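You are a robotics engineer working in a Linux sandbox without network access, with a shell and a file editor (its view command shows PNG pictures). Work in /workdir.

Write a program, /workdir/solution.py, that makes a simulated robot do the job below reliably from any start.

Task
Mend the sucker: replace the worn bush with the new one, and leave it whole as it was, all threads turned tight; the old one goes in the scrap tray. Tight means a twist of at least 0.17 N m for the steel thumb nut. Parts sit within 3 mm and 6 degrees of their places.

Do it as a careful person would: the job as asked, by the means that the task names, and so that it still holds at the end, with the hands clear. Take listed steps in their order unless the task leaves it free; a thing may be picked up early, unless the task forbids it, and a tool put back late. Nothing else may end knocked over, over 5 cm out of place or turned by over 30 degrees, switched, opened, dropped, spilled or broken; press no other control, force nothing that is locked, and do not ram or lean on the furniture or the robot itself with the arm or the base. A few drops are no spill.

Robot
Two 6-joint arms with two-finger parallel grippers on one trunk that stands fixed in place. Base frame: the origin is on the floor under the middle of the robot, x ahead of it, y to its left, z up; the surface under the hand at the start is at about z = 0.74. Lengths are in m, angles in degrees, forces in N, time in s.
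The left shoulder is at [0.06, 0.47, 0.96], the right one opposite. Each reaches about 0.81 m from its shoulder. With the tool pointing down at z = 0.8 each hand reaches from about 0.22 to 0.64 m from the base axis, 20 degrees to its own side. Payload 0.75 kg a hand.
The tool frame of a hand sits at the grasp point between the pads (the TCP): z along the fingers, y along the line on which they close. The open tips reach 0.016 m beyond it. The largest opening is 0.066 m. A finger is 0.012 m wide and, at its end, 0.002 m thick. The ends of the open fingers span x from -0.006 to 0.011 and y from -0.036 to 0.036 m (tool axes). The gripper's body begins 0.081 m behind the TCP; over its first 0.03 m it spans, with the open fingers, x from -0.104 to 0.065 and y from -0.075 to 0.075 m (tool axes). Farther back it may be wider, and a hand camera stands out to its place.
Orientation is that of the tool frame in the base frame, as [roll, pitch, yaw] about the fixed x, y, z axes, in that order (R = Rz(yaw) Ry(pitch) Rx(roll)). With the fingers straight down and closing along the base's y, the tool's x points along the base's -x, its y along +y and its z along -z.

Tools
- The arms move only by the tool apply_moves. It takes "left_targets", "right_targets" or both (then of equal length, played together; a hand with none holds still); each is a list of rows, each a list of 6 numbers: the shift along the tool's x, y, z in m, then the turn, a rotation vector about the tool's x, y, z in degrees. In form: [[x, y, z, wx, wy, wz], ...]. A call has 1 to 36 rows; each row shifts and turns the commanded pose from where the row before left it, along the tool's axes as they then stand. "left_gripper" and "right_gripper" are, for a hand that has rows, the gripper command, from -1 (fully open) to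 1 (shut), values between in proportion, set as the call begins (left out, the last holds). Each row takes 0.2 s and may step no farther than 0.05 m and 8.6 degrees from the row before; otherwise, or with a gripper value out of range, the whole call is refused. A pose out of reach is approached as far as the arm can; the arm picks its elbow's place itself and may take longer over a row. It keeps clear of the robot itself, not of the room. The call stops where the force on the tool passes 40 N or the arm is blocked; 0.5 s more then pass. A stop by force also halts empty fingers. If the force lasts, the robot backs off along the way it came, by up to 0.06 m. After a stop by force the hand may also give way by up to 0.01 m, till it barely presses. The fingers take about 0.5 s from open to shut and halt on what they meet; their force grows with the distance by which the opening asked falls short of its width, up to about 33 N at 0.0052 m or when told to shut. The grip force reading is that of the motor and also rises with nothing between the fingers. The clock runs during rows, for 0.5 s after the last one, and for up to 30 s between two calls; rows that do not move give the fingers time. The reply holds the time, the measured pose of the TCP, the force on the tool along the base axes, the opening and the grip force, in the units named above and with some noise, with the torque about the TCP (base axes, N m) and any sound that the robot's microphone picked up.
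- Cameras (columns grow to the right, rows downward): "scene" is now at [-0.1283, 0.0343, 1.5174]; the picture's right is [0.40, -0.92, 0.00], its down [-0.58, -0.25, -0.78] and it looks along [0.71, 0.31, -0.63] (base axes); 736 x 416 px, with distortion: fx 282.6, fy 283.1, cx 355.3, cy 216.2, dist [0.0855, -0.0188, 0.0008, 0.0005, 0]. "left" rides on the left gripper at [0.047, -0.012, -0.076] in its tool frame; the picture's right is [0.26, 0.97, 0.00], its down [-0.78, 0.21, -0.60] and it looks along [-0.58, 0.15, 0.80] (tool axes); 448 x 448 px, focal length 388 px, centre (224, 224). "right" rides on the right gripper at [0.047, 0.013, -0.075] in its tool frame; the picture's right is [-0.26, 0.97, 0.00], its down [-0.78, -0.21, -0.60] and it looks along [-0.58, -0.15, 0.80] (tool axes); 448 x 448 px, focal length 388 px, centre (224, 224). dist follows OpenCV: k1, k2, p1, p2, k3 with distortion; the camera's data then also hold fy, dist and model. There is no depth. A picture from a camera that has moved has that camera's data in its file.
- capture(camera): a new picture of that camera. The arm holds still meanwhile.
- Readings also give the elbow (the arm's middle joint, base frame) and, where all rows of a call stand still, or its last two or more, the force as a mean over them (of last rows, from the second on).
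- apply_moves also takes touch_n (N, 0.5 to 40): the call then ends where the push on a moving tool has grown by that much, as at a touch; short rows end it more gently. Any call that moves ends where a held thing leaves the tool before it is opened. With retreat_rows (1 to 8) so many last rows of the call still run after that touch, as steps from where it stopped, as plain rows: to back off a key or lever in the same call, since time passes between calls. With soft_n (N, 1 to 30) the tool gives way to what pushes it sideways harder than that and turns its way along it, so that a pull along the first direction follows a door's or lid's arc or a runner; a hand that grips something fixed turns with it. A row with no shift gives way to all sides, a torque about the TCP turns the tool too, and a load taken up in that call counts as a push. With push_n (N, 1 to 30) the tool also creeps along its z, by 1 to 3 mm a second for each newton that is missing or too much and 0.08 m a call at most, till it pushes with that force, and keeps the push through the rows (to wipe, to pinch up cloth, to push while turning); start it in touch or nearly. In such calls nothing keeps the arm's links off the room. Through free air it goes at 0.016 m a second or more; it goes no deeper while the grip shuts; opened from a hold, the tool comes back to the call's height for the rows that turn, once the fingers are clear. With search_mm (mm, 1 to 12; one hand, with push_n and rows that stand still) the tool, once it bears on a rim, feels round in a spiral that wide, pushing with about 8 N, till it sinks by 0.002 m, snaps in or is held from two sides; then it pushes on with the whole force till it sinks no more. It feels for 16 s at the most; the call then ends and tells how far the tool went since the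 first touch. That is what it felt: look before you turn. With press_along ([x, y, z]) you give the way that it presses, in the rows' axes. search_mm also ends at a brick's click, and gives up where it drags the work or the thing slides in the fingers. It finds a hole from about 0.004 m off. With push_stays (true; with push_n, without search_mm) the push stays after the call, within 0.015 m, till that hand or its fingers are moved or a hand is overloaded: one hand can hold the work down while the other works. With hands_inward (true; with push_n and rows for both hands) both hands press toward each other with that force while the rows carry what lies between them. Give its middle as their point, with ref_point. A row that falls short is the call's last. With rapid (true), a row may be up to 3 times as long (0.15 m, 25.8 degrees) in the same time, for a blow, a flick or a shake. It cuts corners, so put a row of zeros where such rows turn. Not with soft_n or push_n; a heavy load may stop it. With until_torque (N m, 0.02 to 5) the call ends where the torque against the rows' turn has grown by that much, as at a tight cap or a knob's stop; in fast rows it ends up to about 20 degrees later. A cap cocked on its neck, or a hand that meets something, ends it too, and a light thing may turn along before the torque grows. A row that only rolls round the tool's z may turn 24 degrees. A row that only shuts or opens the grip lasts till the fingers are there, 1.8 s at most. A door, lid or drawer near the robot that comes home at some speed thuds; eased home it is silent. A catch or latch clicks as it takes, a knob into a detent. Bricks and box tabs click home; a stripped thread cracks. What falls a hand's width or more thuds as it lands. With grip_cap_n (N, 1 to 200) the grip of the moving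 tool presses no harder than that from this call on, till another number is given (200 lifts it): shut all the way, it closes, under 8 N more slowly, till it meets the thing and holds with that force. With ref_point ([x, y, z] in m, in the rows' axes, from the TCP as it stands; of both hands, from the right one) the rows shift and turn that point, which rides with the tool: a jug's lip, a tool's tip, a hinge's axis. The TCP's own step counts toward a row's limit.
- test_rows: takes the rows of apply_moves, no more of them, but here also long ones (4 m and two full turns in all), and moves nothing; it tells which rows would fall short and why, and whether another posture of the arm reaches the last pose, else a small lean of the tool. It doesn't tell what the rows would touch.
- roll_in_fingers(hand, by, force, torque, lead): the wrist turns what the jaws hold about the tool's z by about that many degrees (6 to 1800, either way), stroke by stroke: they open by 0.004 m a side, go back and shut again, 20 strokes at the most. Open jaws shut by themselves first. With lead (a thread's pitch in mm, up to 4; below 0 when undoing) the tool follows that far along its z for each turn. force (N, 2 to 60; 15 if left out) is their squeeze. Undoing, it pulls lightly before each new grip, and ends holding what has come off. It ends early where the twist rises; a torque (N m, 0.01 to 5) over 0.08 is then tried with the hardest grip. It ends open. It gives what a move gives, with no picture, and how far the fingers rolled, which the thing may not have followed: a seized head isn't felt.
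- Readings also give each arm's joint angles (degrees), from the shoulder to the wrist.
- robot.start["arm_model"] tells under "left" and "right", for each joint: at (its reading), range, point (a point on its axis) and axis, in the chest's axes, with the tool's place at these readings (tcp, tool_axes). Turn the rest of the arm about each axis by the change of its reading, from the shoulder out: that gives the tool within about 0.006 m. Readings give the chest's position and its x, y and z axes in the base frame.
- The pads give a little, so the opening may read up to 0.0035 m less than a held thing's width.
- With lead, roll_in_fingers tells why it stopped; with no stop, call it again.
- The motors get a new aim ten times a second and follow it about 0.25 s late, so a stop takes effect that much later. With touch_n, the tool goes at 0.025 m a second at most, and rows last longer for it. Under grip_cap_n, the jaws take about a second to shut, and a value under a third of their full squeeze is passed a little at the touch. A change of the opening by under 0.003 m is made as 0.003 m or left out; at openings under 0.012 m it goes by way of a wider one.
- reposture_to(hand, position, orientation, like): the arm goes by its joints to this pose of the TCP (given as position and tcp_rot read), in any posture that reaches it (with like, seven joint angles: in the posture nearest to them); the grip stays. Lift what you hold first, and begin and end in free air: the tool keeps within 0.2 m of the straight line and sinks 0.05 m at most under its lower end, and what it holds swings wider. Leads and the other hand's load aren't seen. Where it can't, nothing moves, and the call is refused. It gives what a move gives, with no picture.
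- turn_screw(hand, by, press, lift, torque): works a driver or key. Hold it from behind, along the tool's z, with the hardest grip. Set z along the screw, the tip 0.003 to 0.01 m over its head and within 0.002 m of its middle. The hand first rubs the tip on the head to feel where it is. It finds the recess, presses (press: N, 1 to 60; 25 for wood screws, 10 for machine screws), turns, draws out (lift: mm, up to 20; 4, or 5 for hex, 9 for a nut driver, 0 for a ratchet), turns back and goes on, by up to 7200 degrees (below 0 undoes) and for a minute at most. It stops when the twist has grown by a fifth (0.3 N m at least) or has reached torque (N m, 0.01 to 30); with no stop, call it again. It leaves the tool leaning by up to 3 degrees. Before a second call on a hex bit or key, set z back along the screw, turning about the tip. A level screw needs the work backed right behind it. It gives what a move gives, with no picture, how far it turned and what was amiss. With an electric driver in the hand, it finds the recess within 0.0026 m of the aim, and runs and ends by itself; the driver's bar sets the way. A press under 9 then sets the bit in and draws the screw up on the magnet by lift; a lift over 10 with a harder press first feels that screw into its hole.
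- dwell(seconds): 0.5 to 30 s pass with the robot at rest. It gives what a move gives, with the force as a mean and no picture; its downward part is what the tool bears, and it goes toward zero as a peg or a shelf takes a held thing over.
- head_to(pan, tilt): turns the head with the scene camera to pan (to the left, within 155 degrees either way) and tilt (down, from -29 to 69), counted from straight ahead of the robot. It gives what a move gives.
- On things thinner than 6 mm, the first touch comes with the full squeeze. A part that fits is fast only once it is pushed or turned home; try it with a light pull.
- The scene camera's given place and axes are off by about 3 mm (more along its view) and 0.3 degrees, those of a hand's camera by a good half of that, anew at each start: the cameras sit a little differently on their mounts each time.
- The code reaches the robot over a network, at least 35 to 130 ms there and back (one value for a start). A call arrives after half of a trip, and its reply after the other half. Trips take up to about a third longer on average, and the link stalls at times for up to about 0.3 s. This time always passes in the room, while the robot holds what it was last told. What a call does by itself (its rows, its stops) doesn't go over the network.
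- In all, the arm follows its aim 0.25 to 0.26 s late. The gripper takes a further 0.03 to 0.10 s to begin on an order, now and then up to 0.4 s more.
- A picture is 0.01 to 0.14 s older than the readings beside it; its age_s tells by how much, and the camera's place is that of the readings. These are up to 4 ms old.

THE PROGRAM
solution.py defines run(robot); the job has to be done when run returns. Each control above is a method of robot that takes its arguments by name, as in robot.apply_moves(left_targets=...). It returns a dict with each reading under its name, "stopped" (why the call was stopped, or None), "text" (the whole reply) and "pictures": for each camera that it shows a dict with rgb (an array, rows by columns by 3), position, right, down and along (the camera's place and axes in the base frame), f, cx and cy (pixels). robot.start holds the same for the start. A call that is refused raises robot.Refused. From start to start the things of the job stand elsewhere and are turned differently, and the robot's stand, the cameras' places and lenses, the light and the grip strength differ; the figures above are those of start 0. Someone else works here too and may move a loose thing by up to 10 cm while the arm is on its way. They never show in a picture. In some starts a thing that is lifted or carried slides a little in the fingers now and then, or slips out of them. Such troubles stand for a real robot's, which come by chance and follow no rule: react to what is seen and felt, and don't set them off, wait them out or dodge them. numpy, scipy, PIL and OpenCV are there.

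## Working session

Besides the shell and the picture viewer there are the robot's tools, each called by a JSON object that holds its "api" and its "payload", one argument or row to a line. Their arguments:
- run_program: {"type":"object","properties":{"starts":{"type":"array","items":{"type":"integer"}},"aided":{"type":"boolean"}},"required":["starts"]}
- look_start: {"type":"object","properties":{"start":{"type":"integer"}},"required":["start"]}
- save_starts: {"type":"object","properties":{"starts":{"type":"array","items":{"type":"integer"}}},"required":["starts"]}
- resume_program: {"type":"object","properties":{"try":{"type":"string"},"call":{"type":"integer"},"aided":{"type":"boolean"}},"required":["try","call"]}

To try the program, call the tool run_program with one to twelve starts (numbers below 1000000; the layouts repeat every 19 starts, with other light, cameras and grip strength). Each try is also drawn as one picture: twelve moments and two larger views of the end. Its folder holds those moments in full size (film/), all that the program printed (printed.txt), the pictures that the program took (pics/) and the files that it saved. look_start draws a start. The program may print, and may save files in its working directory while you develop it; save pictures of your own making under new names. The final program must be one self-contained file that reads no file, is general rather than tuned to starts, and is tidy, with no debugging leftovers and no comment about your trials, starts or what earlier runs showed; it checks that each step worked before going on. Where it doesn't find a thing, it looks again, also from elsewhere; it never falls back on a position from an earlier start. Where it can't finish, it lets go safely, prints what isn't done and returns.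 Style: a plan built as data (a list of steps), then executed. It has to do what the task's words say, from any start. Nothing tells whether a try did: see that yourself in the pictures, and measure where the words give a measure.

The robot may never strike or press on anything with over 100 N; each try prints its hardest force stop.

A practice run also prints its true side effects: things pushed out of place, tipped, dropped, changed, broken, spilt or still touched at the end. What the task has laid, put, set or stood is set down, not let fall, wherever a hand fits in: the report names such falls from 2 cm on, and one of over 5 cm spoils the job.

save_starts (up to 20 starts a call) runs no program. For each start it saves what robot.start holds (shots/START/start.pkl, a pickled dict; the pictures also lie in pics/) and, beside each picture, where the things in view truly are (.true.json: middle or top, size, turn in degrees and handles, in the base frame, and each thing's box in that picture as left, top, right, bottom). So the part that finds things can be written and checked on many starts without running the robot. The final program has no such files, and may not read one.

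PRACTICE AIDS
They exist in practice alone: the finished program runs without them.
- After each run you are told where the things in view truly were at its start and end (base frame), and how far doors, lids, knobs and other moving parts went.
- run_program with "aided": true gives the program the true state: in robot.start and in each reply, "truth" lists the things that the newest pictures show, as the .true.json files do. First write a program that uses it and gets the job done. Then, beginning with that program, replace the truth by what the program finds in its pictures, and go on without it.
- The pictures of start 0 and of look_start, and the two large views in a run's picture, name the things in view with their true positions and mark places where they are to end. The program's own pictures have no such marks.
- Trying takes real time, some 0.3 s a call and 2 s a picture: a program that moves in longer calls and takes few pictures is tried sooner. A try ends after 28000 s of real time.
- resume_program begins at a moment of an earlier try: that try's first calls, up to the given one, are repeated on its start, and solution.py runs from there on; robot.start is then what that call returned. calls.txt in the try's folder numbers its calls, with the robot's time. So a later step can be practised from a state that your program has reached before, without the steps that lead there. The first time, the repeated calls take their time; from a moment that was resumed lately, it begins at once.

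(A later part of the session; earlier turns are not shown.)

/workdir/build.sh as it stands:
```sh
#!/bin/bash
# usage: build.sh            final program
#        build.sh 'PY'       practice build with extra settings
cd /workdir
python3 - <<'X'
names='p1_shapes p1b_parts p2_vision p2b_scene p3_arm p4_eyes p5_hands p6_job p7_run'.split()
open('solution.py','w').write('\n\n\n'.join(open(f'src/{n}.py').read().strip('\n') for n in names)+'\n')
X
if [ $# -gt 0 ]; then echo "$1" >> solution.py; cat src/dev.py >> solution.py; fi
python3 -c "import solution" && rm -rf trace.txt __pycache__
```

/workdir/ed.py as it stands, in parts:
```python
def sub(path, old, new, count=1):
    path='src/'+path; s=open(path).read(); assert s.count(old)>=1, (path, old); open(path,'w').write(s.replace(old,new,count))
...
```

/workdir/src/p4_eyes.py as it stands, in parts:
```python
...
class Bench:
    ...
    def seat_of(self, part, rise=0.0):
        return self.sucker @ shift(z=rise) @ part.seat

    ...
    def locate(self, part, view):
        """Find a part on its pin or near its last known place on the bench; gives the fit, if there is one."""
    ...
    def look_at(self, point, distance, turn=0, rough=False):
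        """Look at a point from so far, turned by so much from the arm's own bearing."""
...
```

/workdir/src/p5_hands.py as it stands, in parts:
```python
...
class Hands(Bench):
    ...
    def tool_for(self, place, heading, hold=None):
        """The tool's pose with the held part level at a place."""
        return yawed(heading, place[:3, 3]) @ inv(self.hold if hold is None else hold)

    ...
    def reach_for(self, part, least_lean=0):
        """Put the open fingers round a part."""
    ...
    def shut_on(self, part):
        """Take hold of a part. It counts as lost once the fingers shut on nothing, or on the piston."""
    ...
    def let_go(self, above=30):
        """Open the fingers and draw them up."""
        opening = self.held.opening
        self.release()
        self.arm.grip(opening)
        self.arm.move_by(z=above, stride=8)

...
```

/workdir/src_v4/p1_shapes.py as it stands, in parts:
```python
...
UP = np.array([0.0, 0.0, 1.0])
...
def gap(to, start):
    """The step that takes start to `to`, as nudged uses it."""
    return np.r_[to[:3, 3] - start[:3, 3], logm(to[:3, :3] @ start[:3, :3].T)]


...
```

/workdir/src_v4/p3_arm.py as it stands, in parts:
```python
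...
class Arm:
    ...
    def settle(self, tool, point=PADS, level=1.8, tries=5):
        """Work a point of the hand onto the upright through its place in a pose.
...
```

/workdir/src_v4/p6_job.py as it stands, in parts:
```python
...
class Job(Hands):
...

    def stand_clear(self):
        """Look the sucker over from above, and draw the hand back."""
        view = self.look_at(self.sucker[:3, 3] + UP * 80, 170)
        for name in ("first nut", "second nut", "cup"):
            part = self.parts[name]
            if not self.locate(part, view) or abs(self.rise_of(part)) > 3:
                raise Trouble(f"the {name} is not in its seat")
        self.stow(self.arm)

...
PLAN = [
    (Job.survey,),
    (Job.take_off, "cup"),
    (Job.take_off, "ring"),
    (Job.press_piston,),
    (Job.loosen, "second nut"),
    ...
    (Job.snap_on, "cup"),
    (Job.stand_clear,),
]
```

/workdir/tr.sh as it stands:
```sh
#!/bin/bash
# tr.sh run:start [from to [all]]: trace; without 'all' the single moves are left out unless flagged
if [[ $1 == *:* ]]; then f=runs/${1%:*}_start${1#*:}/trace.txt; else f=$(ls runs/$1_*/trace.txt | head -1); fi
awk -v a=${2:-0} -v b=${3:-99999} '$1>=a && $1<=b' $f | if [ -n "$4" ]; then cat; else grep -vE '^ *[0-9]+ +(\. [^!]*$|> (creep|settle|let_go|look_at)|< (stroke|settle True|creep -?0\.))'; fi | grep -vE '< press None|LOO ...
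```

```bash
cd /workdir && ls runs/090_start284 runs/082_start254 runs/088_start26; for r in 082_start254 088_start26 060_start218 060_start214; do echo == $r; grep -n "== 1[6-9]\|== end" runs/$r/trace.txt; done; ./tr.sh 082:254 | tail -60
```

```text
runs/082_start254:
calls.txt
film
film.png
fits.pkl
log.pkl
pics
pics000.pkl
pics060.pkl
printed.txt
solution.py
trace.txt

runs/088_start26:
calls.txt
film
film.png
fits.pkl
log.pkl
pics
pics000.pkl
pics060.pkl
pics120.pkl
pics180.pkl
printed.txt
solution.py
trace.txt

runs/090_start284:
calls.txt
film
film.png
pics
printed.txt
solution.py
== 082_start254
1355: 906 == 16 @call 906 clock 1292.2
1403: 937 == 17 @call 937 clock 1326.0
1476: 980 == 18 @call 980 clock 1376.5
1601:1052 == 19 @call 1052 clock 1463.8
1610:1055 == end @call 1055 clock 1472.0
== 088_start26
1820:1193 == 16 @call 1193 clock 1857.1
1868:1226 == 17 @call 1226 clock 1892.4
2092:1350 == 18 @call 1350 clock 2082.1
2384:1519 == 19 @call 1519 clock 2323.1
2393:1522 == end @call 1522 clock 2330.8
== 060_start218
1264: 853 == 16 @call 853 clock 1168.0
1308: 883 == 17 @call 883 clock 1200.3
1381: 927 == 18 @call 927 clock 1248.9
1519:1008 == 19 @call 1008 clock 1339.8
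1528:1011 == end @call 1011 clock 1347.6
== 060_start214
1214: 822 == 16 @call 822 clock 1126.9
1259: 850 == 17 @call 850 clock 1157.6
1329: 890 == 18 @call 890 clock 1202.9
1439: 953 == 19 @call 953 clock 1271.7
1448: 956 == end @call 956 clock 1280.5
980 == 18 @call 980 clock 1376.5
980 ##### snap_on cup
980 > carry_to_pin cup
980 < stance (-31.91,6)
980 > reach_for cup 6
982 < sight 0.69/687 corr [0.4 0 -0] [-0.1 0.1 0.1]
982 < locate cup True 0.75/144 foot [-69.5 -113.5 -1.3] mid [-69.5 -113.6] tilt 0.3 
984 < sight 0.65/355 corr [0.1 0.1 0.1] [0 0.1 -0]
984 < locate cup True 0.71/146 foot [-69.4 -113.4 -1.2] mid [-69.4 -113.2] tilt 1.2 
986 < creep -1.19
991 < creep 3.02
992 < see_held cup 0.33/89 MISSED moved [0 0 -0] [0 0 0] foot [-65.9 -109.8 15.6] tilt 1.0 
992 < sight 0.76/239 corr [0 0 -0.2] [0 0.1 -0.1]
992 < stance (-31.91,6)
993 > thread_on cup 4.60
994 < see_held cup 0.35/90 moved [0.6 -0.7 -0] [0.5 2.1 0] foot [0.6 -1.9 124.5] tilt 2.7 
994 < sight 0.56/490 corr [0.1 -0.2 -0.4] [0 0.1 0]
994 < locate piston False 0.54/42 foot [0.1 0 16.1] mid [-0.9 -0] tilt 1.3 
995 < creep -6.05
996 < see_held cup 0.76/98 moved [-0.9 0.9 1.7] [-0.1 0.5 -0] foot [-7.7 -10.6 109] tilt 4.8 
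996 < sight 0.55/574 corr [-0.7 0.1 0.2] [0.1 -0.3 -0.1]
996 < locate piston False 0.00/0 foot [0.1 0 16.1] mid [-0.9 -0] tilt 1.3 
997 < creep -6.98
998 < see_held cup 0.72/102 moved [-0.2 0 0.3] [0 0.2 -0] foot [-12.9 -19.2 95.8] tilt 6.6 
998 < sight 0.62/569 corr [0 -0.3 -0] [0.1 -0.2 0]
998 < locate piston True 0.77/38 foot [-0.1 0 16.2] mid [0 -0.1] tilt 0.2 
1001 < see_held cup 0.73/102 moved [0 0 -0] [-0.1 -0.1 0] foot [-13.5 -20.7 122.5] tilt 7.7 
1001 < sight 0.64/631 corr [-0.7 0 0] [0 -0.1 -0.1]
1001 < stance (-31.91,6)
1003 < see_held cup 0.81/102 moved [0.2 0 -0.2] [0.3 -0.2 0] foot [-1.6 -4.2 112.8] tilt 1.6 
1003 < sight 0.52/492 corr [0.1 -0.2 0.2] [0.1 -0.1 -0.1]
1003 < locate piston True 0.54/20 foot [-0.1 0 16.2] mid [0 -0.2] tilt 0.4 
1011 < see_held cup 0.79/98 moved [0 0 0] [0.2 0 0] foot [-0.6 -1.3 102.8] tilt 0.2 
1011 < sight 0.48/456 corr [0 0 -0] [0 0 -0.2]
1011 < locate piston False 0.56/29 foot [-0.1 0 16.2] mid [0 -0.2] tilt 0.4 
1014 > press_on cup 18
1014 < stance (-31.93,6)
1016 < sight 0.57/468 corr [0.2 -0.1 -0.3] [0 0.1 0]
1016 < locate cup True 0.80/136 foot [-0.4 -0.7 99.6] mid [-0.4 -0.8] tilt 0.3 
1023 < creep 1.49
1029 < creep 9.22
1029 > press 18 15
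1030 ! apply_moves HEARD None None None [6.33, -3.58, 19.97] clock 1438.2
1033 > press_on cup 24
1033 < stance (-31.92,6)
1035 < sight 0.56/464 corr [0 0 -0.2] [0 0.1 -0]
1035 < locate cup True 0.79/136 foot [0.3 0.4 99.5] mid [0.3 0.5] tilt 0.7 
1041 < creep -2.96
1047 < creep 9.21
1047 > press 24 15
1048 ! apply_moves HEARD snap None None [2.38, -1.44, 25.2] clock 1459.5
1052 < sight 0.56/444 corr [0.1 0.2 0.1] [0 0.2 0]
1052 < locate cup True 0.77/136 foot [1.2 1.2 98.5] mid [1.3 1.3] tilt 1.2 
1052 == 19 @call 1052 clock 1463.8
1052 ##### stand_clear
1054 < sight 0.68/889 corr [-0.5 -0.3 -0.3] [-0.1 -0.3 0.1]
1054 < locate first nut True 0.79/112 foot [-45.2 0.2 67.7] mid [-45.1 0.1] tilt 0.8 
1054 < locate second nut True 0.68/112 foot [45 -0.1 67.9] mid [45 -0.2] tilt 0.4 
1054 < locate cup True 0.80/144 foot [1.2 1.6 98.1] mid [1.3 1.7] tilt 0.6 
1055 == end @call 1055 clock 1472.0
```

```bash
cd /workdir && for r in 082_start254 088_start26 060_start218 060_start214 056_start202 056_start210; do l=$(grep "== 19" runs/$r/trace.txt); c=$(echo $l | awk '{print $NF}'); echo "$r: $l -> $(grep -n " $c" runs/$r/calls.txt | head -3 | cut -c1-100)"; grep "locate cup" runs/$r/trace.txt | tail -2; done; head -3 runs/082_start254/calls.txt; cat ed.py
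```

```text
082_start254: 1052 == 19 @call 1052 clock 1463.8 -> 1051:1051 1463.8 s apply_moves
1052 < locate cup True  0.77/136 foot [ 1.2  1.2 98.5] mid [1.3 1.3] tilt 1.2 
1054 < locate cup True  0.80/144 foot [ 1.2  1.6 98.1] mid [1.3 1.7] tilt 0.6 
088_start26: 1519 == 19 @call 1519 clock 2323.1 -> 1518:1518 2323.1 s apply_moves
1519:1519 2323.1 s capture
1519 < locate cup True  0.79/136 foot [ 0.6  1.9 99. ] mid [0.7 2.2] tilt 2.0 | true [1. 2.] foot 99 tilt 2
1521 < locate cup True  0.83/145 foot [ 0.8  2.3 98.4] mid [0.8 2.4] tilt 1.0 | true [1. 2.] foot 99 tilt 2
060_start218: 1008 == 19 @call 1008 clock 1339.8 -> 1007:1007 1339.8 s apply_moves
1008:1008 1339.8 s capture
1008 < locate cup True  0.77/137 foot [ 1.3  0.8 98.5] mid [1.4 1. ] tilt 1.4 
1010 < locate cup True  0.78/143 foot [ 1.7  1.2 98.1] mid [1.9 1.2] tilt 1.1 
060_start214:  953 == 19 @call 953 clock 1271.7 -> 952:952 1271.7 s apply_moves
 953 < locate cup True  0.79/136 foot [ 1.   1.7 98.6] mid [1.1 1.9] tilt 1.3 
 955 < locate cup True  0.81/146 foot [ 1.   1.9 98.4] mid [1.1 2.1] tilt 1.1 
056_start202: 1681 == 19 @call 1681 clock 2108.6 -> 1680:1680 2108.6 s apply_moves
1681 < locate cup True  0.78/143 foot [ 1.6  0.9 98.7] mid [1.7 0.9] tilt 0.9 
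1683 < locate cup True  0.82/144 foot [ 1.7  1.2 98.8] mid [1.8 1.2] tilt 0.7 
056_start210:  923 == 19 @call 923 clock 1226.9 -> 922:922 1226.9 s apply_moves
 923 < locate cup True  0.80/139 foot [ 1.4  1.1 98.7] mid [1.5 1.2] tilt 1.1 
 925 < locate cup True  0.81/144 foot [ 1.4  1.4 98.3] mid [1.5 1.5] tilt 0.9 
1 0.8 s reposture_to
2 1.6 s reposture_to
3 1.8 s capture
def sub(path, old, new, count=1):
    path='src/'+path; s=open(path).read(); assert s.count(old)>=1, (path, old); open(path,'w').write(s.replace(old,new,count))
def cut(path, first, last, new):
    path='src/'+path; s=open(path).read(); a=s.index(first); b=s.index(last,a+1) if last else len(s); open(path,'w').write(s[:a]+new+s[b:])
A,E4,H,J,P,V,S='p3_arm.py','p4_eyes.py','p5_hands.py','p6_job.py','p1b_parts.py','p2_vision.py','p2b_scene.py'

B='p1_shapes.py'
```

```bash
cd /workdir && ./tr.sh 082:254 0 60 all | sed -n 20,75p
```

```text
15 > look_at [548.01 166.16 740] 260 50
17 pads [41 -65.7 156.6] hd 18 lag [-0.1 -1 -0.2 0.1 0.1 -0.3] eff -8.7 w 66.0 g 0 F [2 -2 5] Tz -0.02 tw -0.01 
18 < sight 0.71/1293 corr [1 -0.7 -0.9] [0.2 0 0]
18 < scan new bush True 0.66/163 foot [30.4 57.4 -1.7] mid [30.5 57.6] tilt 0.8 
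18 == 1 @call 18 clock 33.1
18 ##### take_off cup
18 > reach_for cup 0
19 pads [-0.2 -1.4 139.7] hd -32 lag [0.1 -1 -0.4 -0.2 0.4 0.4] eff -8.1 w 46.9 g 0 F [1 -1 5] Tz 0.0 tw 0.03 
20 < sight 0.69/601 corr [0.4 0.4 0.2] [-0.1 0.1 -0.1]
20 < locate cup True 0.79/135 foot [0.1 0.1 98.6] mid [0.1 0.1] tilt 0.4 
21 pads [-0.1 -0.6 118.4] hd -32 lag [0.1 -1.2 -0.2 -0.2 0.4 0.4] eff -9.8 w 46.9 g 0 F [1 0 5] Tz 0.0 tw 0.02 
22 < sight 0.67/634 corr [-0.1 0.1 -0.1] [0 -0.1 0]
22 < locate cup True 0.76/139 foot [-0.1 -0.4 98.9] mid [0 -0.1] tilt 2.3 
22 > creep @[0.5 0.7 123.1] force=3 near=1
23 pads [0.1 -0.7 111.1] hd -32 lag [0.2 -0.8 -0.2 -0.1 0.3 0.3] eff -6.3 w 46.9 g 0 F [4 -3 3] Tz 0.01 tw 0.02 
23 < creep 0.17
23 > settle @[0.5 0.7 123.1]
24 pads [0 -0.5 110.8] hd -32 lag [0.1 -0.8 0 -0.1 0.1 0.3] eff -6.7 w 29.9 g 33 F [2 -2 2] Tz -0.01 tw 0.02 
25 > draw_off cup
25 > creep @[0.4 0.3 145.9] force=32 stride=4 wiggle=0 near=2
26 foot [0.2 0 103.1] hd -32 lag [0 0.8 -0.1 -0.2 0.4 0] eff 6.8 w 29.9 g 33 F [-3 2 -7] Tz 0.0 tw -0.00 
27 foot [0.2 0 104.3] hd -32 lag [0 1.1 -0.1 -0.2 0.2 0] eff 9.1 w 29.9 g 33 F [21 -12 -2] Tz -0.05 tw -0.01 
28 foot [0.4 0 107.2] hd -32 lag [0 1.9 0.1 -0.2 0.5 -0] eff 15.8 w 29.9 g 33 F [4 -3 -9] Tz 0.01 tw 0.01 
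29 foot [0.3 0.2 108.7] hd -32 lag [-0.1 2.5 0.2 -0.2 0.4 -0] eff 20.1 w 29.9 g 33 F [26 -16 -11] Tz -0.06 tw -0.01 
30 foot [0.2 0.1 108.7] hd -32 lag [-0.1 3.3 0.8 -0.2 0.3 0] eff 26.7 w 29.9 g 33 F [28 -17 -19] Tz 0.0 tw 0.03 
31 foot [0.2 0.2 108.8] hd -32 lag [-0.1 3.4 0.8 -0.3 0.3 0] eff 27.5 w 29.9 g 33 F [7 -4 -22] Tz 0.06 tw 0.05 
32 ! apply_moves HEARD pop None None None clock 60.0
32 foot [1.4 2 112.2] hd -31 lag [-0.2 4.5 0.9 -0.1 0.6 0] eff 36.8 w 29.9 g 33 F [28 -16 -20] Tz 0.01 tw 0.04 !HEARD pop 
34 foot [1.4 2 114.3] hd -31 lag [0 0 0.1 0 -0.1 -0] eff -0.0 w 29.9 g 33 F [10 -6 0] Tz 0.03 tw 0.02 
34 < creep 7.66
34 > creep @[0.4 0.3 145.9] force=32 stride=4 wiggle=0 near=2
35 foot [0.7 0.6 114.4] hd -31 lag [-0.1 1 0.4 0 -0.2 0.1] eff 8.5 w 29.9 g 34 F [9 -6 -6] Tz 0.02 tw 0.02 
36 foot [3 4.7 133.1] hd -31 lag [-0.2 0.7 0.5 0 -0.1 0.1] eff 5.7 w 29.9 g 33 F [18 -11 -2] Tz 0.0 tw 0.04 
36 < creep -11.05
37 < see_held cup 0.79/102 moved [0.6 0.1 -0.3] [0.2 2.3 -0] foot [3.1 4.6 132.4] tilt 0.6 
37 < sight 0.70/412 corr [-0.4 -0.2 -0.4] [0 0 -0.1]
37 > park
37 < free_spot @[-67.7 -113.1 0]
37 > set_down @[-67.7 -113.1 0]
37 < stance (-32.19,8.26)
38 foot [-68.3 -112.3 10] hd -32 lag [0 -0.7 -0.7 -0.4 0.5 0.5] eff -7.1 w 29.9 g 33 F [1 -1 4] Tz -0.1 tw -0.04 
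39 < see_held cup 0.81/102 moved [0 0 -0.1] [-0.2 -0.2 -0] foot [-69.5 -112.9 10.4] tilt 0.3 
39 < sight 0.68/346 corr [-0.5 1.2 0.5] [0.1 0.3 0.1]
39 > creep @[-69.5 -113.2 20.3] [2.93 0.15 24.1] force=3 stride=4
40 foot [-69.5 -113.5 6.5] hd -32 lag [0 -0.7 -0.5 -0.4 0.4 0.4] eff -8.0 w 29.9 g 33 F [2 -1 5] Tz -0.04 tw -0.02 
41 foot [-69.1 -113.5 2.3] hd -32 lag [0.1 -0.7 -0.5 -0.3 0.4 0.4] eff -7.9 w 29.9 g 33 F [3 -1 5] Tz -0.09 tw -0.04 
42 foot [-69.5 -113.3 -0.3] hd -32 lag [0 -1 -0.3 -0.2 0.4 0.2] eff -10.4 w 29.9 g 34 F [2 -2 7] Tz -0.05 tw -0.02 
43 foot [-69.2 -112.8 -0.5] hd -32 lag [0 -1.5 -0.1 0 0.2 0.1] eff -15.7 w 29.9 g 33 F [0 0 13] Tz -0.1 tw -0.04 
44 foot [-69.1 -112.7 -0.6] hd -32 lag [0 -1.2 0 0 0.3 -0.1] eff -12.9 w 29.9 g 33 F [-4 2 10] Tz -0.08 tw -0.04 
45 foot [-68.8 -112.7 -0.7] hd -32 lag [0 -1.2 0 0 0.3 -0] eff -12.8 w 29.9 g 33 F [-7 5 12] Tz -0.03 tw -0.02 
45 < creep 3.30
45 > let_go
47 pads [-68.7 -112.9 11.6] hd -32 lag [0.1 0 -0.1 -0.2 0 0.3] eff 0.1 w 46.9 g 0 F [4 -3 -2] Tz 0.03 tw 0.03 
48 pads [-70.8 -115.5 34.1] hd -32 lag [0 0.8 0.4 -0.1 -0.6 0.1] eff 8.2 w 46.9 g 0 F [2 -1 -8] Tz 0.05 tw 0.03 
49 < sight 0.70/589 corr [0 0.2 0.6] [0 0.2 0.1]
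49 < locate cup True 0.69/147 foot [-69.4 -113.5 -0.6] mid [-69.4 -113.4] tilt 0.8 
```

```bash
cd /workdir && rm -rf src_v5 && cp -r src src_v5 && python3 - <<'X'
from ed import *
sub(J,'''    def stand_clear(self):
''','''    def straighten(self, name):
        """Where the pressing has left the piston leaning, set it upright by the part on its top."""
        part = self.parts[name]
        seat = self.seat_of(part)
        for _ in range(4):
            view = self.look_at(self.sucker[:3, 3] + UP * 80, 150)
            if not self.locate(part, view) or np.hypot(*gap(part.place, seat)[:2]) < 1.3:
                return
            self.reach_for(part)
            self.shut_on(part)
            self.arm.settle(self.tool_for(seat, self.heading), level=0.6, tries=8)
            self.let_go()

    def stand_clear(self):
''')
sub(J,'''    (Job.stand_clear,),''','''    (Job.straighten, "cup"),
    (Job.stand_clear,),''')
X
cat > cases2.txt <<'X'
CASES={1463.8:(('082_start254',19,0),PLAN[19:]),2323.1:(('088_start26',19,0),PLAN[19:]),1339.8:(('060_start218',19,0),PLAN[19:]),1271.7:(('060_start214',19,0),PLAN[19:]),2108.6:(('056_start202',19,0),PLAN[19:]),1226.9:(('056_start210',19,0),PLAN[19:])}
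X
./build.sh "$(cat cases.txt; echo; cat cases2.txt; echo TRIES=3)"; ls runs | tail -3
```

```text
090_start290
090_start291
090_start292
```

{"api": "resume_program", "payload": {
  "try": "082_start254",
  "call": 1051,
  "aided": true
}}

```text
start 254: the program ran to its end; ended at 1494 s after 24 calls; force stops 1, the hardest at 40 N; side effects: none; picture: runs/091_start254/film.png
truly, at the start (base frame, m): new bush middle [0.596, 0.139, 0.755], turned 74.0 degrees; blue cover plate middle [0.54, 0.17, 0.804], turned -90.0 degrees; white spacer ring middle [0.54, 0.17, 0.832], turned -90.0 degrees; steel thumb nut middle [0.54, 0.215, 0.814], turned -90.0 degrees; steel thumb nut middle [0.54, 0.125, 0.814], turned -90.0 degrees; red sucker cup middle [0.54, 0.17, 0.847], turned -90.0 degrees; worn bush middle [0.54, 0.17, 0.793], turned -90.0 degrees; scrap tray top [0.27, -0.11, 0.744], turned -101.0 degrees; scrap tray middle [0.27, -0.11, 0.752], turned -101.0 degrees
truly, at the end (base frame, m): sucker piston middle [0.54, 0.17, 0.802], turned -87.0 degrees; new bush middle [0.54, 0.17, 0.793], turned 35.0 degrees; blue cover plate middle [0.541, 0.17, 0.804], turned -90.0 degrees; white spacer ring middle [0.54, 0.171, 0.832], turned -91.0 degrees; steel thumb nut middle [0.54, 0.215, 0.814], turned -130.0 degrees; steel thumb nut middle [0.54, 0.125, 0.814], turned -78.0 degrees; red sucker cup middle [0.54, 0.17, 0.847], turned -91.0 degrees; worn bush middle [0.27, -0.104, 0.759], turned -118.0 degrees; scrap tray top [0.27, -0.11, 0.744], turned -101.0 degrees; scrap tray middle [0.27, -0.11, 0.752], turned -101.0 degrees
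The sucker is mended, and the worn bush is in the scrap tray.

calls 1076 pictures 5 real 26 clock 1494.0
```

{"api": "resume_program", "payload": {
  "try": "060_start218",
  "call": 1008,
  "aided": true
}}

```text
start 218: the program ran to its end; ended at 1373 s after 28 calls; force stops 2, the hardest at 40 N; side effects: none; picture: runs/092_start218/film.png
truly, at the start (base frame, m): new bush middle [0.372, 0.324, 0.755], turned 66.0 degrees; blue cover plate middle [0.58, 0.255, 0.804], turned -45.0 degrees; white spacer ring middle [0.58, 0.255, 0.832], turned -45.0 degrees; steel thumb nut middle [0.548, 0.286, 0.814], turned -45.0 degrees; steel thumb nut middle [0.612, 0.223, 0.814], turned -45.0 degrees; red sucker cup middle [0.58, 0.255, 0.847], turned -45.0 degrees; worn bush middle [0.58, 0.255, 0.793], turned -45.0 degrees; scrap tray top [0.587, -0.134, 0.744], turned -56.0 degrees; leaflet middle [0.809, 0.366, 0.873], turned -47.0 degrees; scrap tray middle [0.587, -0.134, 0.752], turned -56.0 degrees
truly, at the end (base frame, m): sucker piston middle [0.58, 0.255, 0.802], turned -40.0 degrees; new bush middle [0.58, 0.255, 0.793], turned 71.0 degrees; blue cover plate middle [0.581, 0.255, 0.804], turned -45.0 degrees; white spacer ring middle [0.58, 0.254, 0.832], turned -49.0 degrees; steel thumb nut middle [0.548, 0.286, 0.814], turned -82.0 degrees; steel thumb nut middle [0.612, 0.223, 0.814], turned -90.0 degrees; red sucker cup middle [0.58, 0.255, 0.847], turned -44.0 degrees; worn bush middle [0.588, -0.131, 0.759], turned -103.0 degrees; scrap tray top [0.587, -0.134, 0.744], turned -56.0 degrees; scrap tray middle [0.587, -0.134, 0.752], turned -56.0 degrees
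The sucker is mended, and the worn bush is in the scrap tray.

calls 1036 pictures 5 real 29 clock 1372.5
```

```bash
cd /workdir && ./tr.sh 091:254 0 9999 all; ./tr.sh 092:218 0 9999 all | tail -32
```

```text
1054 == 0 @call 1054 clock 1464.7
1054 ##### straighten cup
1054 > look_at [548.01 166.16 820] 150
1055 pads [-10.8 -27.4 140.3] hd -32 lag [-0.1 0.5 0.3 -0.1 0 0.1] eff 4.0 w 65.6 g 0 F [21 -13 -0] Tz -0.01 tw 0.02 
1056 < sight 0.65/868 corr [-0.4 -0.2 -0] [0 -0.3 0.1]
1056 < locate cup True 0.82/145 foot [1.2 1.4 98.2] mid [1.3 1.4] tilt 0.8 | true [-3 -6] foot 99 tilt 1
1056 > reach_for cup
1056 < way_to_take (-31.94,6) crowded 0
1057 pads [0.5 -0.4 138.6] hd -32 lag [0 -1.2 0.1 0 0.1 -0.1] eff -10.0 w 46.6 g 0 F [2 -1 5] Tz 0.02 tw 0.01 
1058 < sight 0.52/449 corr [0.2 0 0] [0 0.1 -0.1]
1058 < locate cup True 0.77/135 foot [1.1 1.3 98.2] mid [1.3 1.4] tilt 1.1 | true [-3 -6] foot 99 tilt 1
1059 pads [1.4 1.4 117] hd -32 lag [0 -1.1 0 0 0.1 -0] eff -9.3 w 46.6 g 0 F [2 -2 5] Tz 0.01 tw 0.01 
1060 < sight 0.48/478 corr [0 0 -0.2] [0 0 -0.1]
1060 < locate cup True 0.76/141 foot [1.2 1.4 98.2] mid [1.3 1.5] tilt 0.8 | true [-3 -6] foot 99 tilt 1
1060 > creep @[1.7 2.1 122.4] force=3 near=1
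1061 pads [1.6 1.4 112.4] hd -32 lag [0 -0.7 -0.5 0 0.5 -0.1] eff -6.1 w 46.6 g 0 F [4 -2 4] Tz 0.0 tw -0.00 
1062 pads [0.9 1.3 108.4] hd -32 lag [0 -0.6 -0.4 -0.1 0.5 0.2] eff -4.7 w 46.6 g 0 F [5 -3 3] Tz 0.0 tw 0.02 
1062 < creep -1.82
1062 > settle @[1.7 2.1 122.4]
1063 pads [0.9 1.6 108.2] hd -32 lag [0 -0.6 -0.4 -0.1 0.3 0.1] eff -4.9 w 29.2 g 33 F [10 -6 6] Tz -0.06 tw -0.02 
1064 > settle @[0.4 0.7 121] level=0.60 tries=8
1065 foot [0.4 0.7 98.4] hd -32 lag [0 0 0 0 -0.2 -0.1] eff -0.3 w 29.2 g 33 F [-9 5 -5] Tz 0.02 tw -0.00 
1066 foot [0.5 0.5 98.5] hd -32 lag [0 -0.1 0.1 0 -0.4 0] eff -0.6 w 29.2 g 33 F [5 -2 -3] Tz 0.01 tw 0.01 
1067 foot [0.5 0.5 98.5] hd -32 lag [0 0 -0.1 0 -0.4 0] eff 0.2 w 29.2 g 33 F [5 -3 -1] Tz 0.01 tw 0.01 
1068 foot [0.4 0.3 98.2] hd -32 lag [0 0 0.1 0 -0.6 0] eff -0.2 w 29.2 g 34 F [18 -11 1] Tz 0.01 tw 0.01 
1068 > let_go
1070 pads [0.6 0.4 108.1] hd -32 lag [0 0 0 0 0 0] eff 0.1 w 47.3 g 0 F [-1 1 -2] Tz 0.0 tw 0.00 
1071 pads [-0.9 -1.5 126.9] hd -32 lag [0 0.7 0.7 0 -0.2 -0.1] eff 6.1 w 47.3 g 0 F [3 -2 -6] Tz 0.01 tw 0.00 
1071 > look_at [548.01 166.16 820] 150
1072 pads [-9.7 -25.9 143.3] hd -32 lag [-0.1 0.6 -0.5 -0.1 0.4 -0.1] eff 4.8 w 66.0 g 0 F [17 -12 1] Tz -0.05 tw -0.01 
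1073 < sight 0.66/876 corr [-0.6 -0.1 0.1] [0 -0.2 0.1]
1073 < locate cup True 0.84/143 foot [-0.1 -0.2 98.1] mid [-0.1 -0.2] tilt 0.3 | true [-4 -8] foot 99 tilt 0
1073 == 1 @call 1073 clock 1486.2
1073 ##### stand_clear
1073 > look_at [548.01 166.16 820] 170
1074 pads [-11.8 -35.6 145.1] hd -32 lag [0.1 0 0.2 -0.2 -0.3 0.1] eff 0.1 w 66.0 g 0 F [15 -9 1] Tz -0.06 tw -0.02 
1075 < sight 0.68/902 corr [-0.1 0.1 -0.2] [0 0 0.1]
1075 < locate first nut True 0.76/111 foot [-45.2 0.2 67.7] mid [-45.1 0.1] tilt 0.8 | true [-49 -8] foot 68 tilt 0 yaw -130
1075 < locate second nut True 0.75/112 foot [45.3 -0.1 67.8] mid [45.2 -0.1] tilt 0.6 | true [41 -8] foot 68 tilt 0 yaw -78
1075 < locate cup True 0.80/143 foot [-0.1 0 98] mid [0 -0.1] tilt 0.8 | true [-4 -8] foot 99 tilt 0
1076 pads [-194.9 -221.3 246.7] hd 0 lag [0.2 -0.2 -0.3 -0.1 0.3 -0] eff -2.9 w 66.0 g 0 F [5 -3 4] Tz -0.06 tw -0.04 
1076 == end @call 1076 clock 1494.0
1016 > creep @[3.1 1.9 122.7] force=3 near=1
1017 pads [1.9 1.2 113.4] hd -23 lag [0.1 -0.9 -0.4 0.1 0.3 -0.3] eff -7.3 w 46.9 g 0 F [5 -1 5] Tz -0.05 tw -0.04 
1018 pads [1.4 1.1 107.2] hd -23 lag [0 -0.8 0.1 0.2 -0.4 -0.3] eff -6.5 w 46.9 g 0 F [8 -3 4] Tz -0.03 tw -0.02 
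1018 < creep -3.44
1018 > settle @[3.1 1.9 122.7]
1019 pads [0.6 1.1 105.8] hd -23 lag [0 -0.8 0.5 0.2 -0.6 -0.4] eff -6.7 w 28.8 g 33 F [8 -3 3] Tz 0.0 tw -0.00 
1020 > settle @[0.6 0.2 118.2] level=0.60 tries=8
1021 foot [1.3 1.3 98.6] hd -23 lag [0 0 0 -0.1 -0.3 -0] eff 0.0 w 28.8 g 33 F [21 -8 2] Tz -0.08 tw -0.02 
1022 foot [1.1 1.3 98.6] hd -23 lag [0 0 0.1 -0.2 -0.7 -0.1] eff -0.3 w 28.8 g 33 F [20 -8 1] Tz -0.02 tw -0.01 
1023 foot [-0.7 -0.1 99] hd -23 lag [0 0 0 -0.3 -0.3 0] eff -0.4 w 28.8 g 33 F [-2 1 -4] Tz 0.0 tw -0.01 
1024 foot [-1 -0.2 99] hd -23 lag [0 0 0 -0.2 -0.1 -0] eff -0.1 w 28.8 g 33 F [-10 3 -4] Tz 0.05 tw 0.01 
1025 foot [-1 -0.4 99] hd -23 lag [0 0 0 -0.2 0.1 -0] eff -0.3 w 28.8 g 33 F [0 1 -2] Tz -0.03 tw -0.01 
1026 foot [-1 -0.4 99] hd -23 lag [0 0 0 -0.2 0.2 -0] eff -0.3 w 28.8 g 33 F [0 -1 -2] Tz 0.0 tw 0.01 
1027 foot [-0.7 -0.1 100] hd -23 lag [0 0 -0.3 -0.2 0.7 -0] eff 0.1 w 28.8 g 33 F [-17 7 -3] Tz 0.01 tw 0.00 
1028 foot [-0.3 0.3 99.5] hd -23 lag [0 0 -0.1 -0.3 0.5 0] eff -0.1 w 28.8 g 33 F [12 -4 1] Tz 0.0 tw 0.02 
1028 > let_go
1030 pads [-0.8 0.2 106.7] hd -23 lag [0 -0.1 0.1 0 -0.2 -0] eff -0.6 w 46.9 g 0 F [5 -3 -1] Tz 0.0 tw 0.01 
1031 pads [-3.2 -0.9 125.8] hd -23 lag [0 0.6 1 0.1 -0.4 -0.3] eff 5.0 w 46.9 g 0 F [3 1 -7] Tz 0.0 tw -0.01 
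1031 > look_at [583.38 248.48 820] 150
1032 pads [-21.5 -10.2 144.1] hd -23 lag [-0.2 0.6 -0.7 0 0.4 -0] eff 4.9 w 65.9 g 0 F [20 -7 1] Tz -0.01 tw 0.02 
1033 < sight 0.60/847 corr [0.3 -0.1 -0.3] [0.2 -0.1 -0.1]
1033 < locate cup True 0.78/143 foot [0.3 0.3 98.2] mid [0.4 0.4] tilt 0.8 | true [-7 2] foot 99 tilt 0
1033 == 1 @call 1033 clock 1364.8
1033 ##### stand_clear
1033 > look_at [583.38 248.48 820] 170
1034 pads [-29 -16.4 146.3] hd -23 lag [0 0.3 -0.4 -0.2 0.3 0.1] eff 2.2 w 65.9 g 0 F [16 -6 1] Tz 0.0 tw 0.03 
1035 < sight 0.60/920 corr [0.3 0 0.2] [0.2 -0.1 -0]
1035 < locate first nut True 0.83/111 foot [-45 0.2 67.6] mid [-45 0.1] tilt 0.9 | true [-52 1] foot 68 tilt 0 yaw -82
1035 < locate second nut True 0.72/89 foot [45.2 -0.1 67.6] mid [45.2 -0.1] tilt 0.3 | true [38 2] foot 68 tilt 0 yaw -90
1035 < locate cup True 0.79/145 foot [0.5 0.3 98] mid [0.6 0.3] tilt 0.4 | true [-7 2] foot 99 tilt 0
1036 pads [-260.7 -101.1 246.7] hd 0 lag [0.1 -0.1 -0.4 0 0.2 -0.1] eff -2.1 w 65.9 g 0 F [5 -1 4] Tz -0.04 tw -0.02 
1036 == end @call 1036 clock 1372.5
```

```bash
cd /workdir && ./build.sh && cp solution.py final_v4.py && awk 'length>120' solution.py | wc -l && (python3 -m pyflakes solution.py 2>/dev/null; true) && diff final_v3.py final_v4.py
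```

```text
0
2064a2065,2077
>     def straighten(self, name):
>         """Where the pressing has left the piston leaning, set it upright by the part on its top."""
>         part = self.parts[name]
>         seat = self.seat_of(part)
>         for _ in range(4):
>             view = self.look_at(self.sucker[:3, 3] + UP * 80, 150)
>             if not self.locate(part, view) or np.hypot(*gap(part.place, seat)[:2]) < 1.3:
>                 return
>             self.reach_for(part)
>             self.shut_on(part)
>             self.arm.settle(self.tool_for(seat, self.heading), level=0.6, tries=8)
>             self.let_go()
> 
2154a2168
>     (Job.straighten, "cup"),
```

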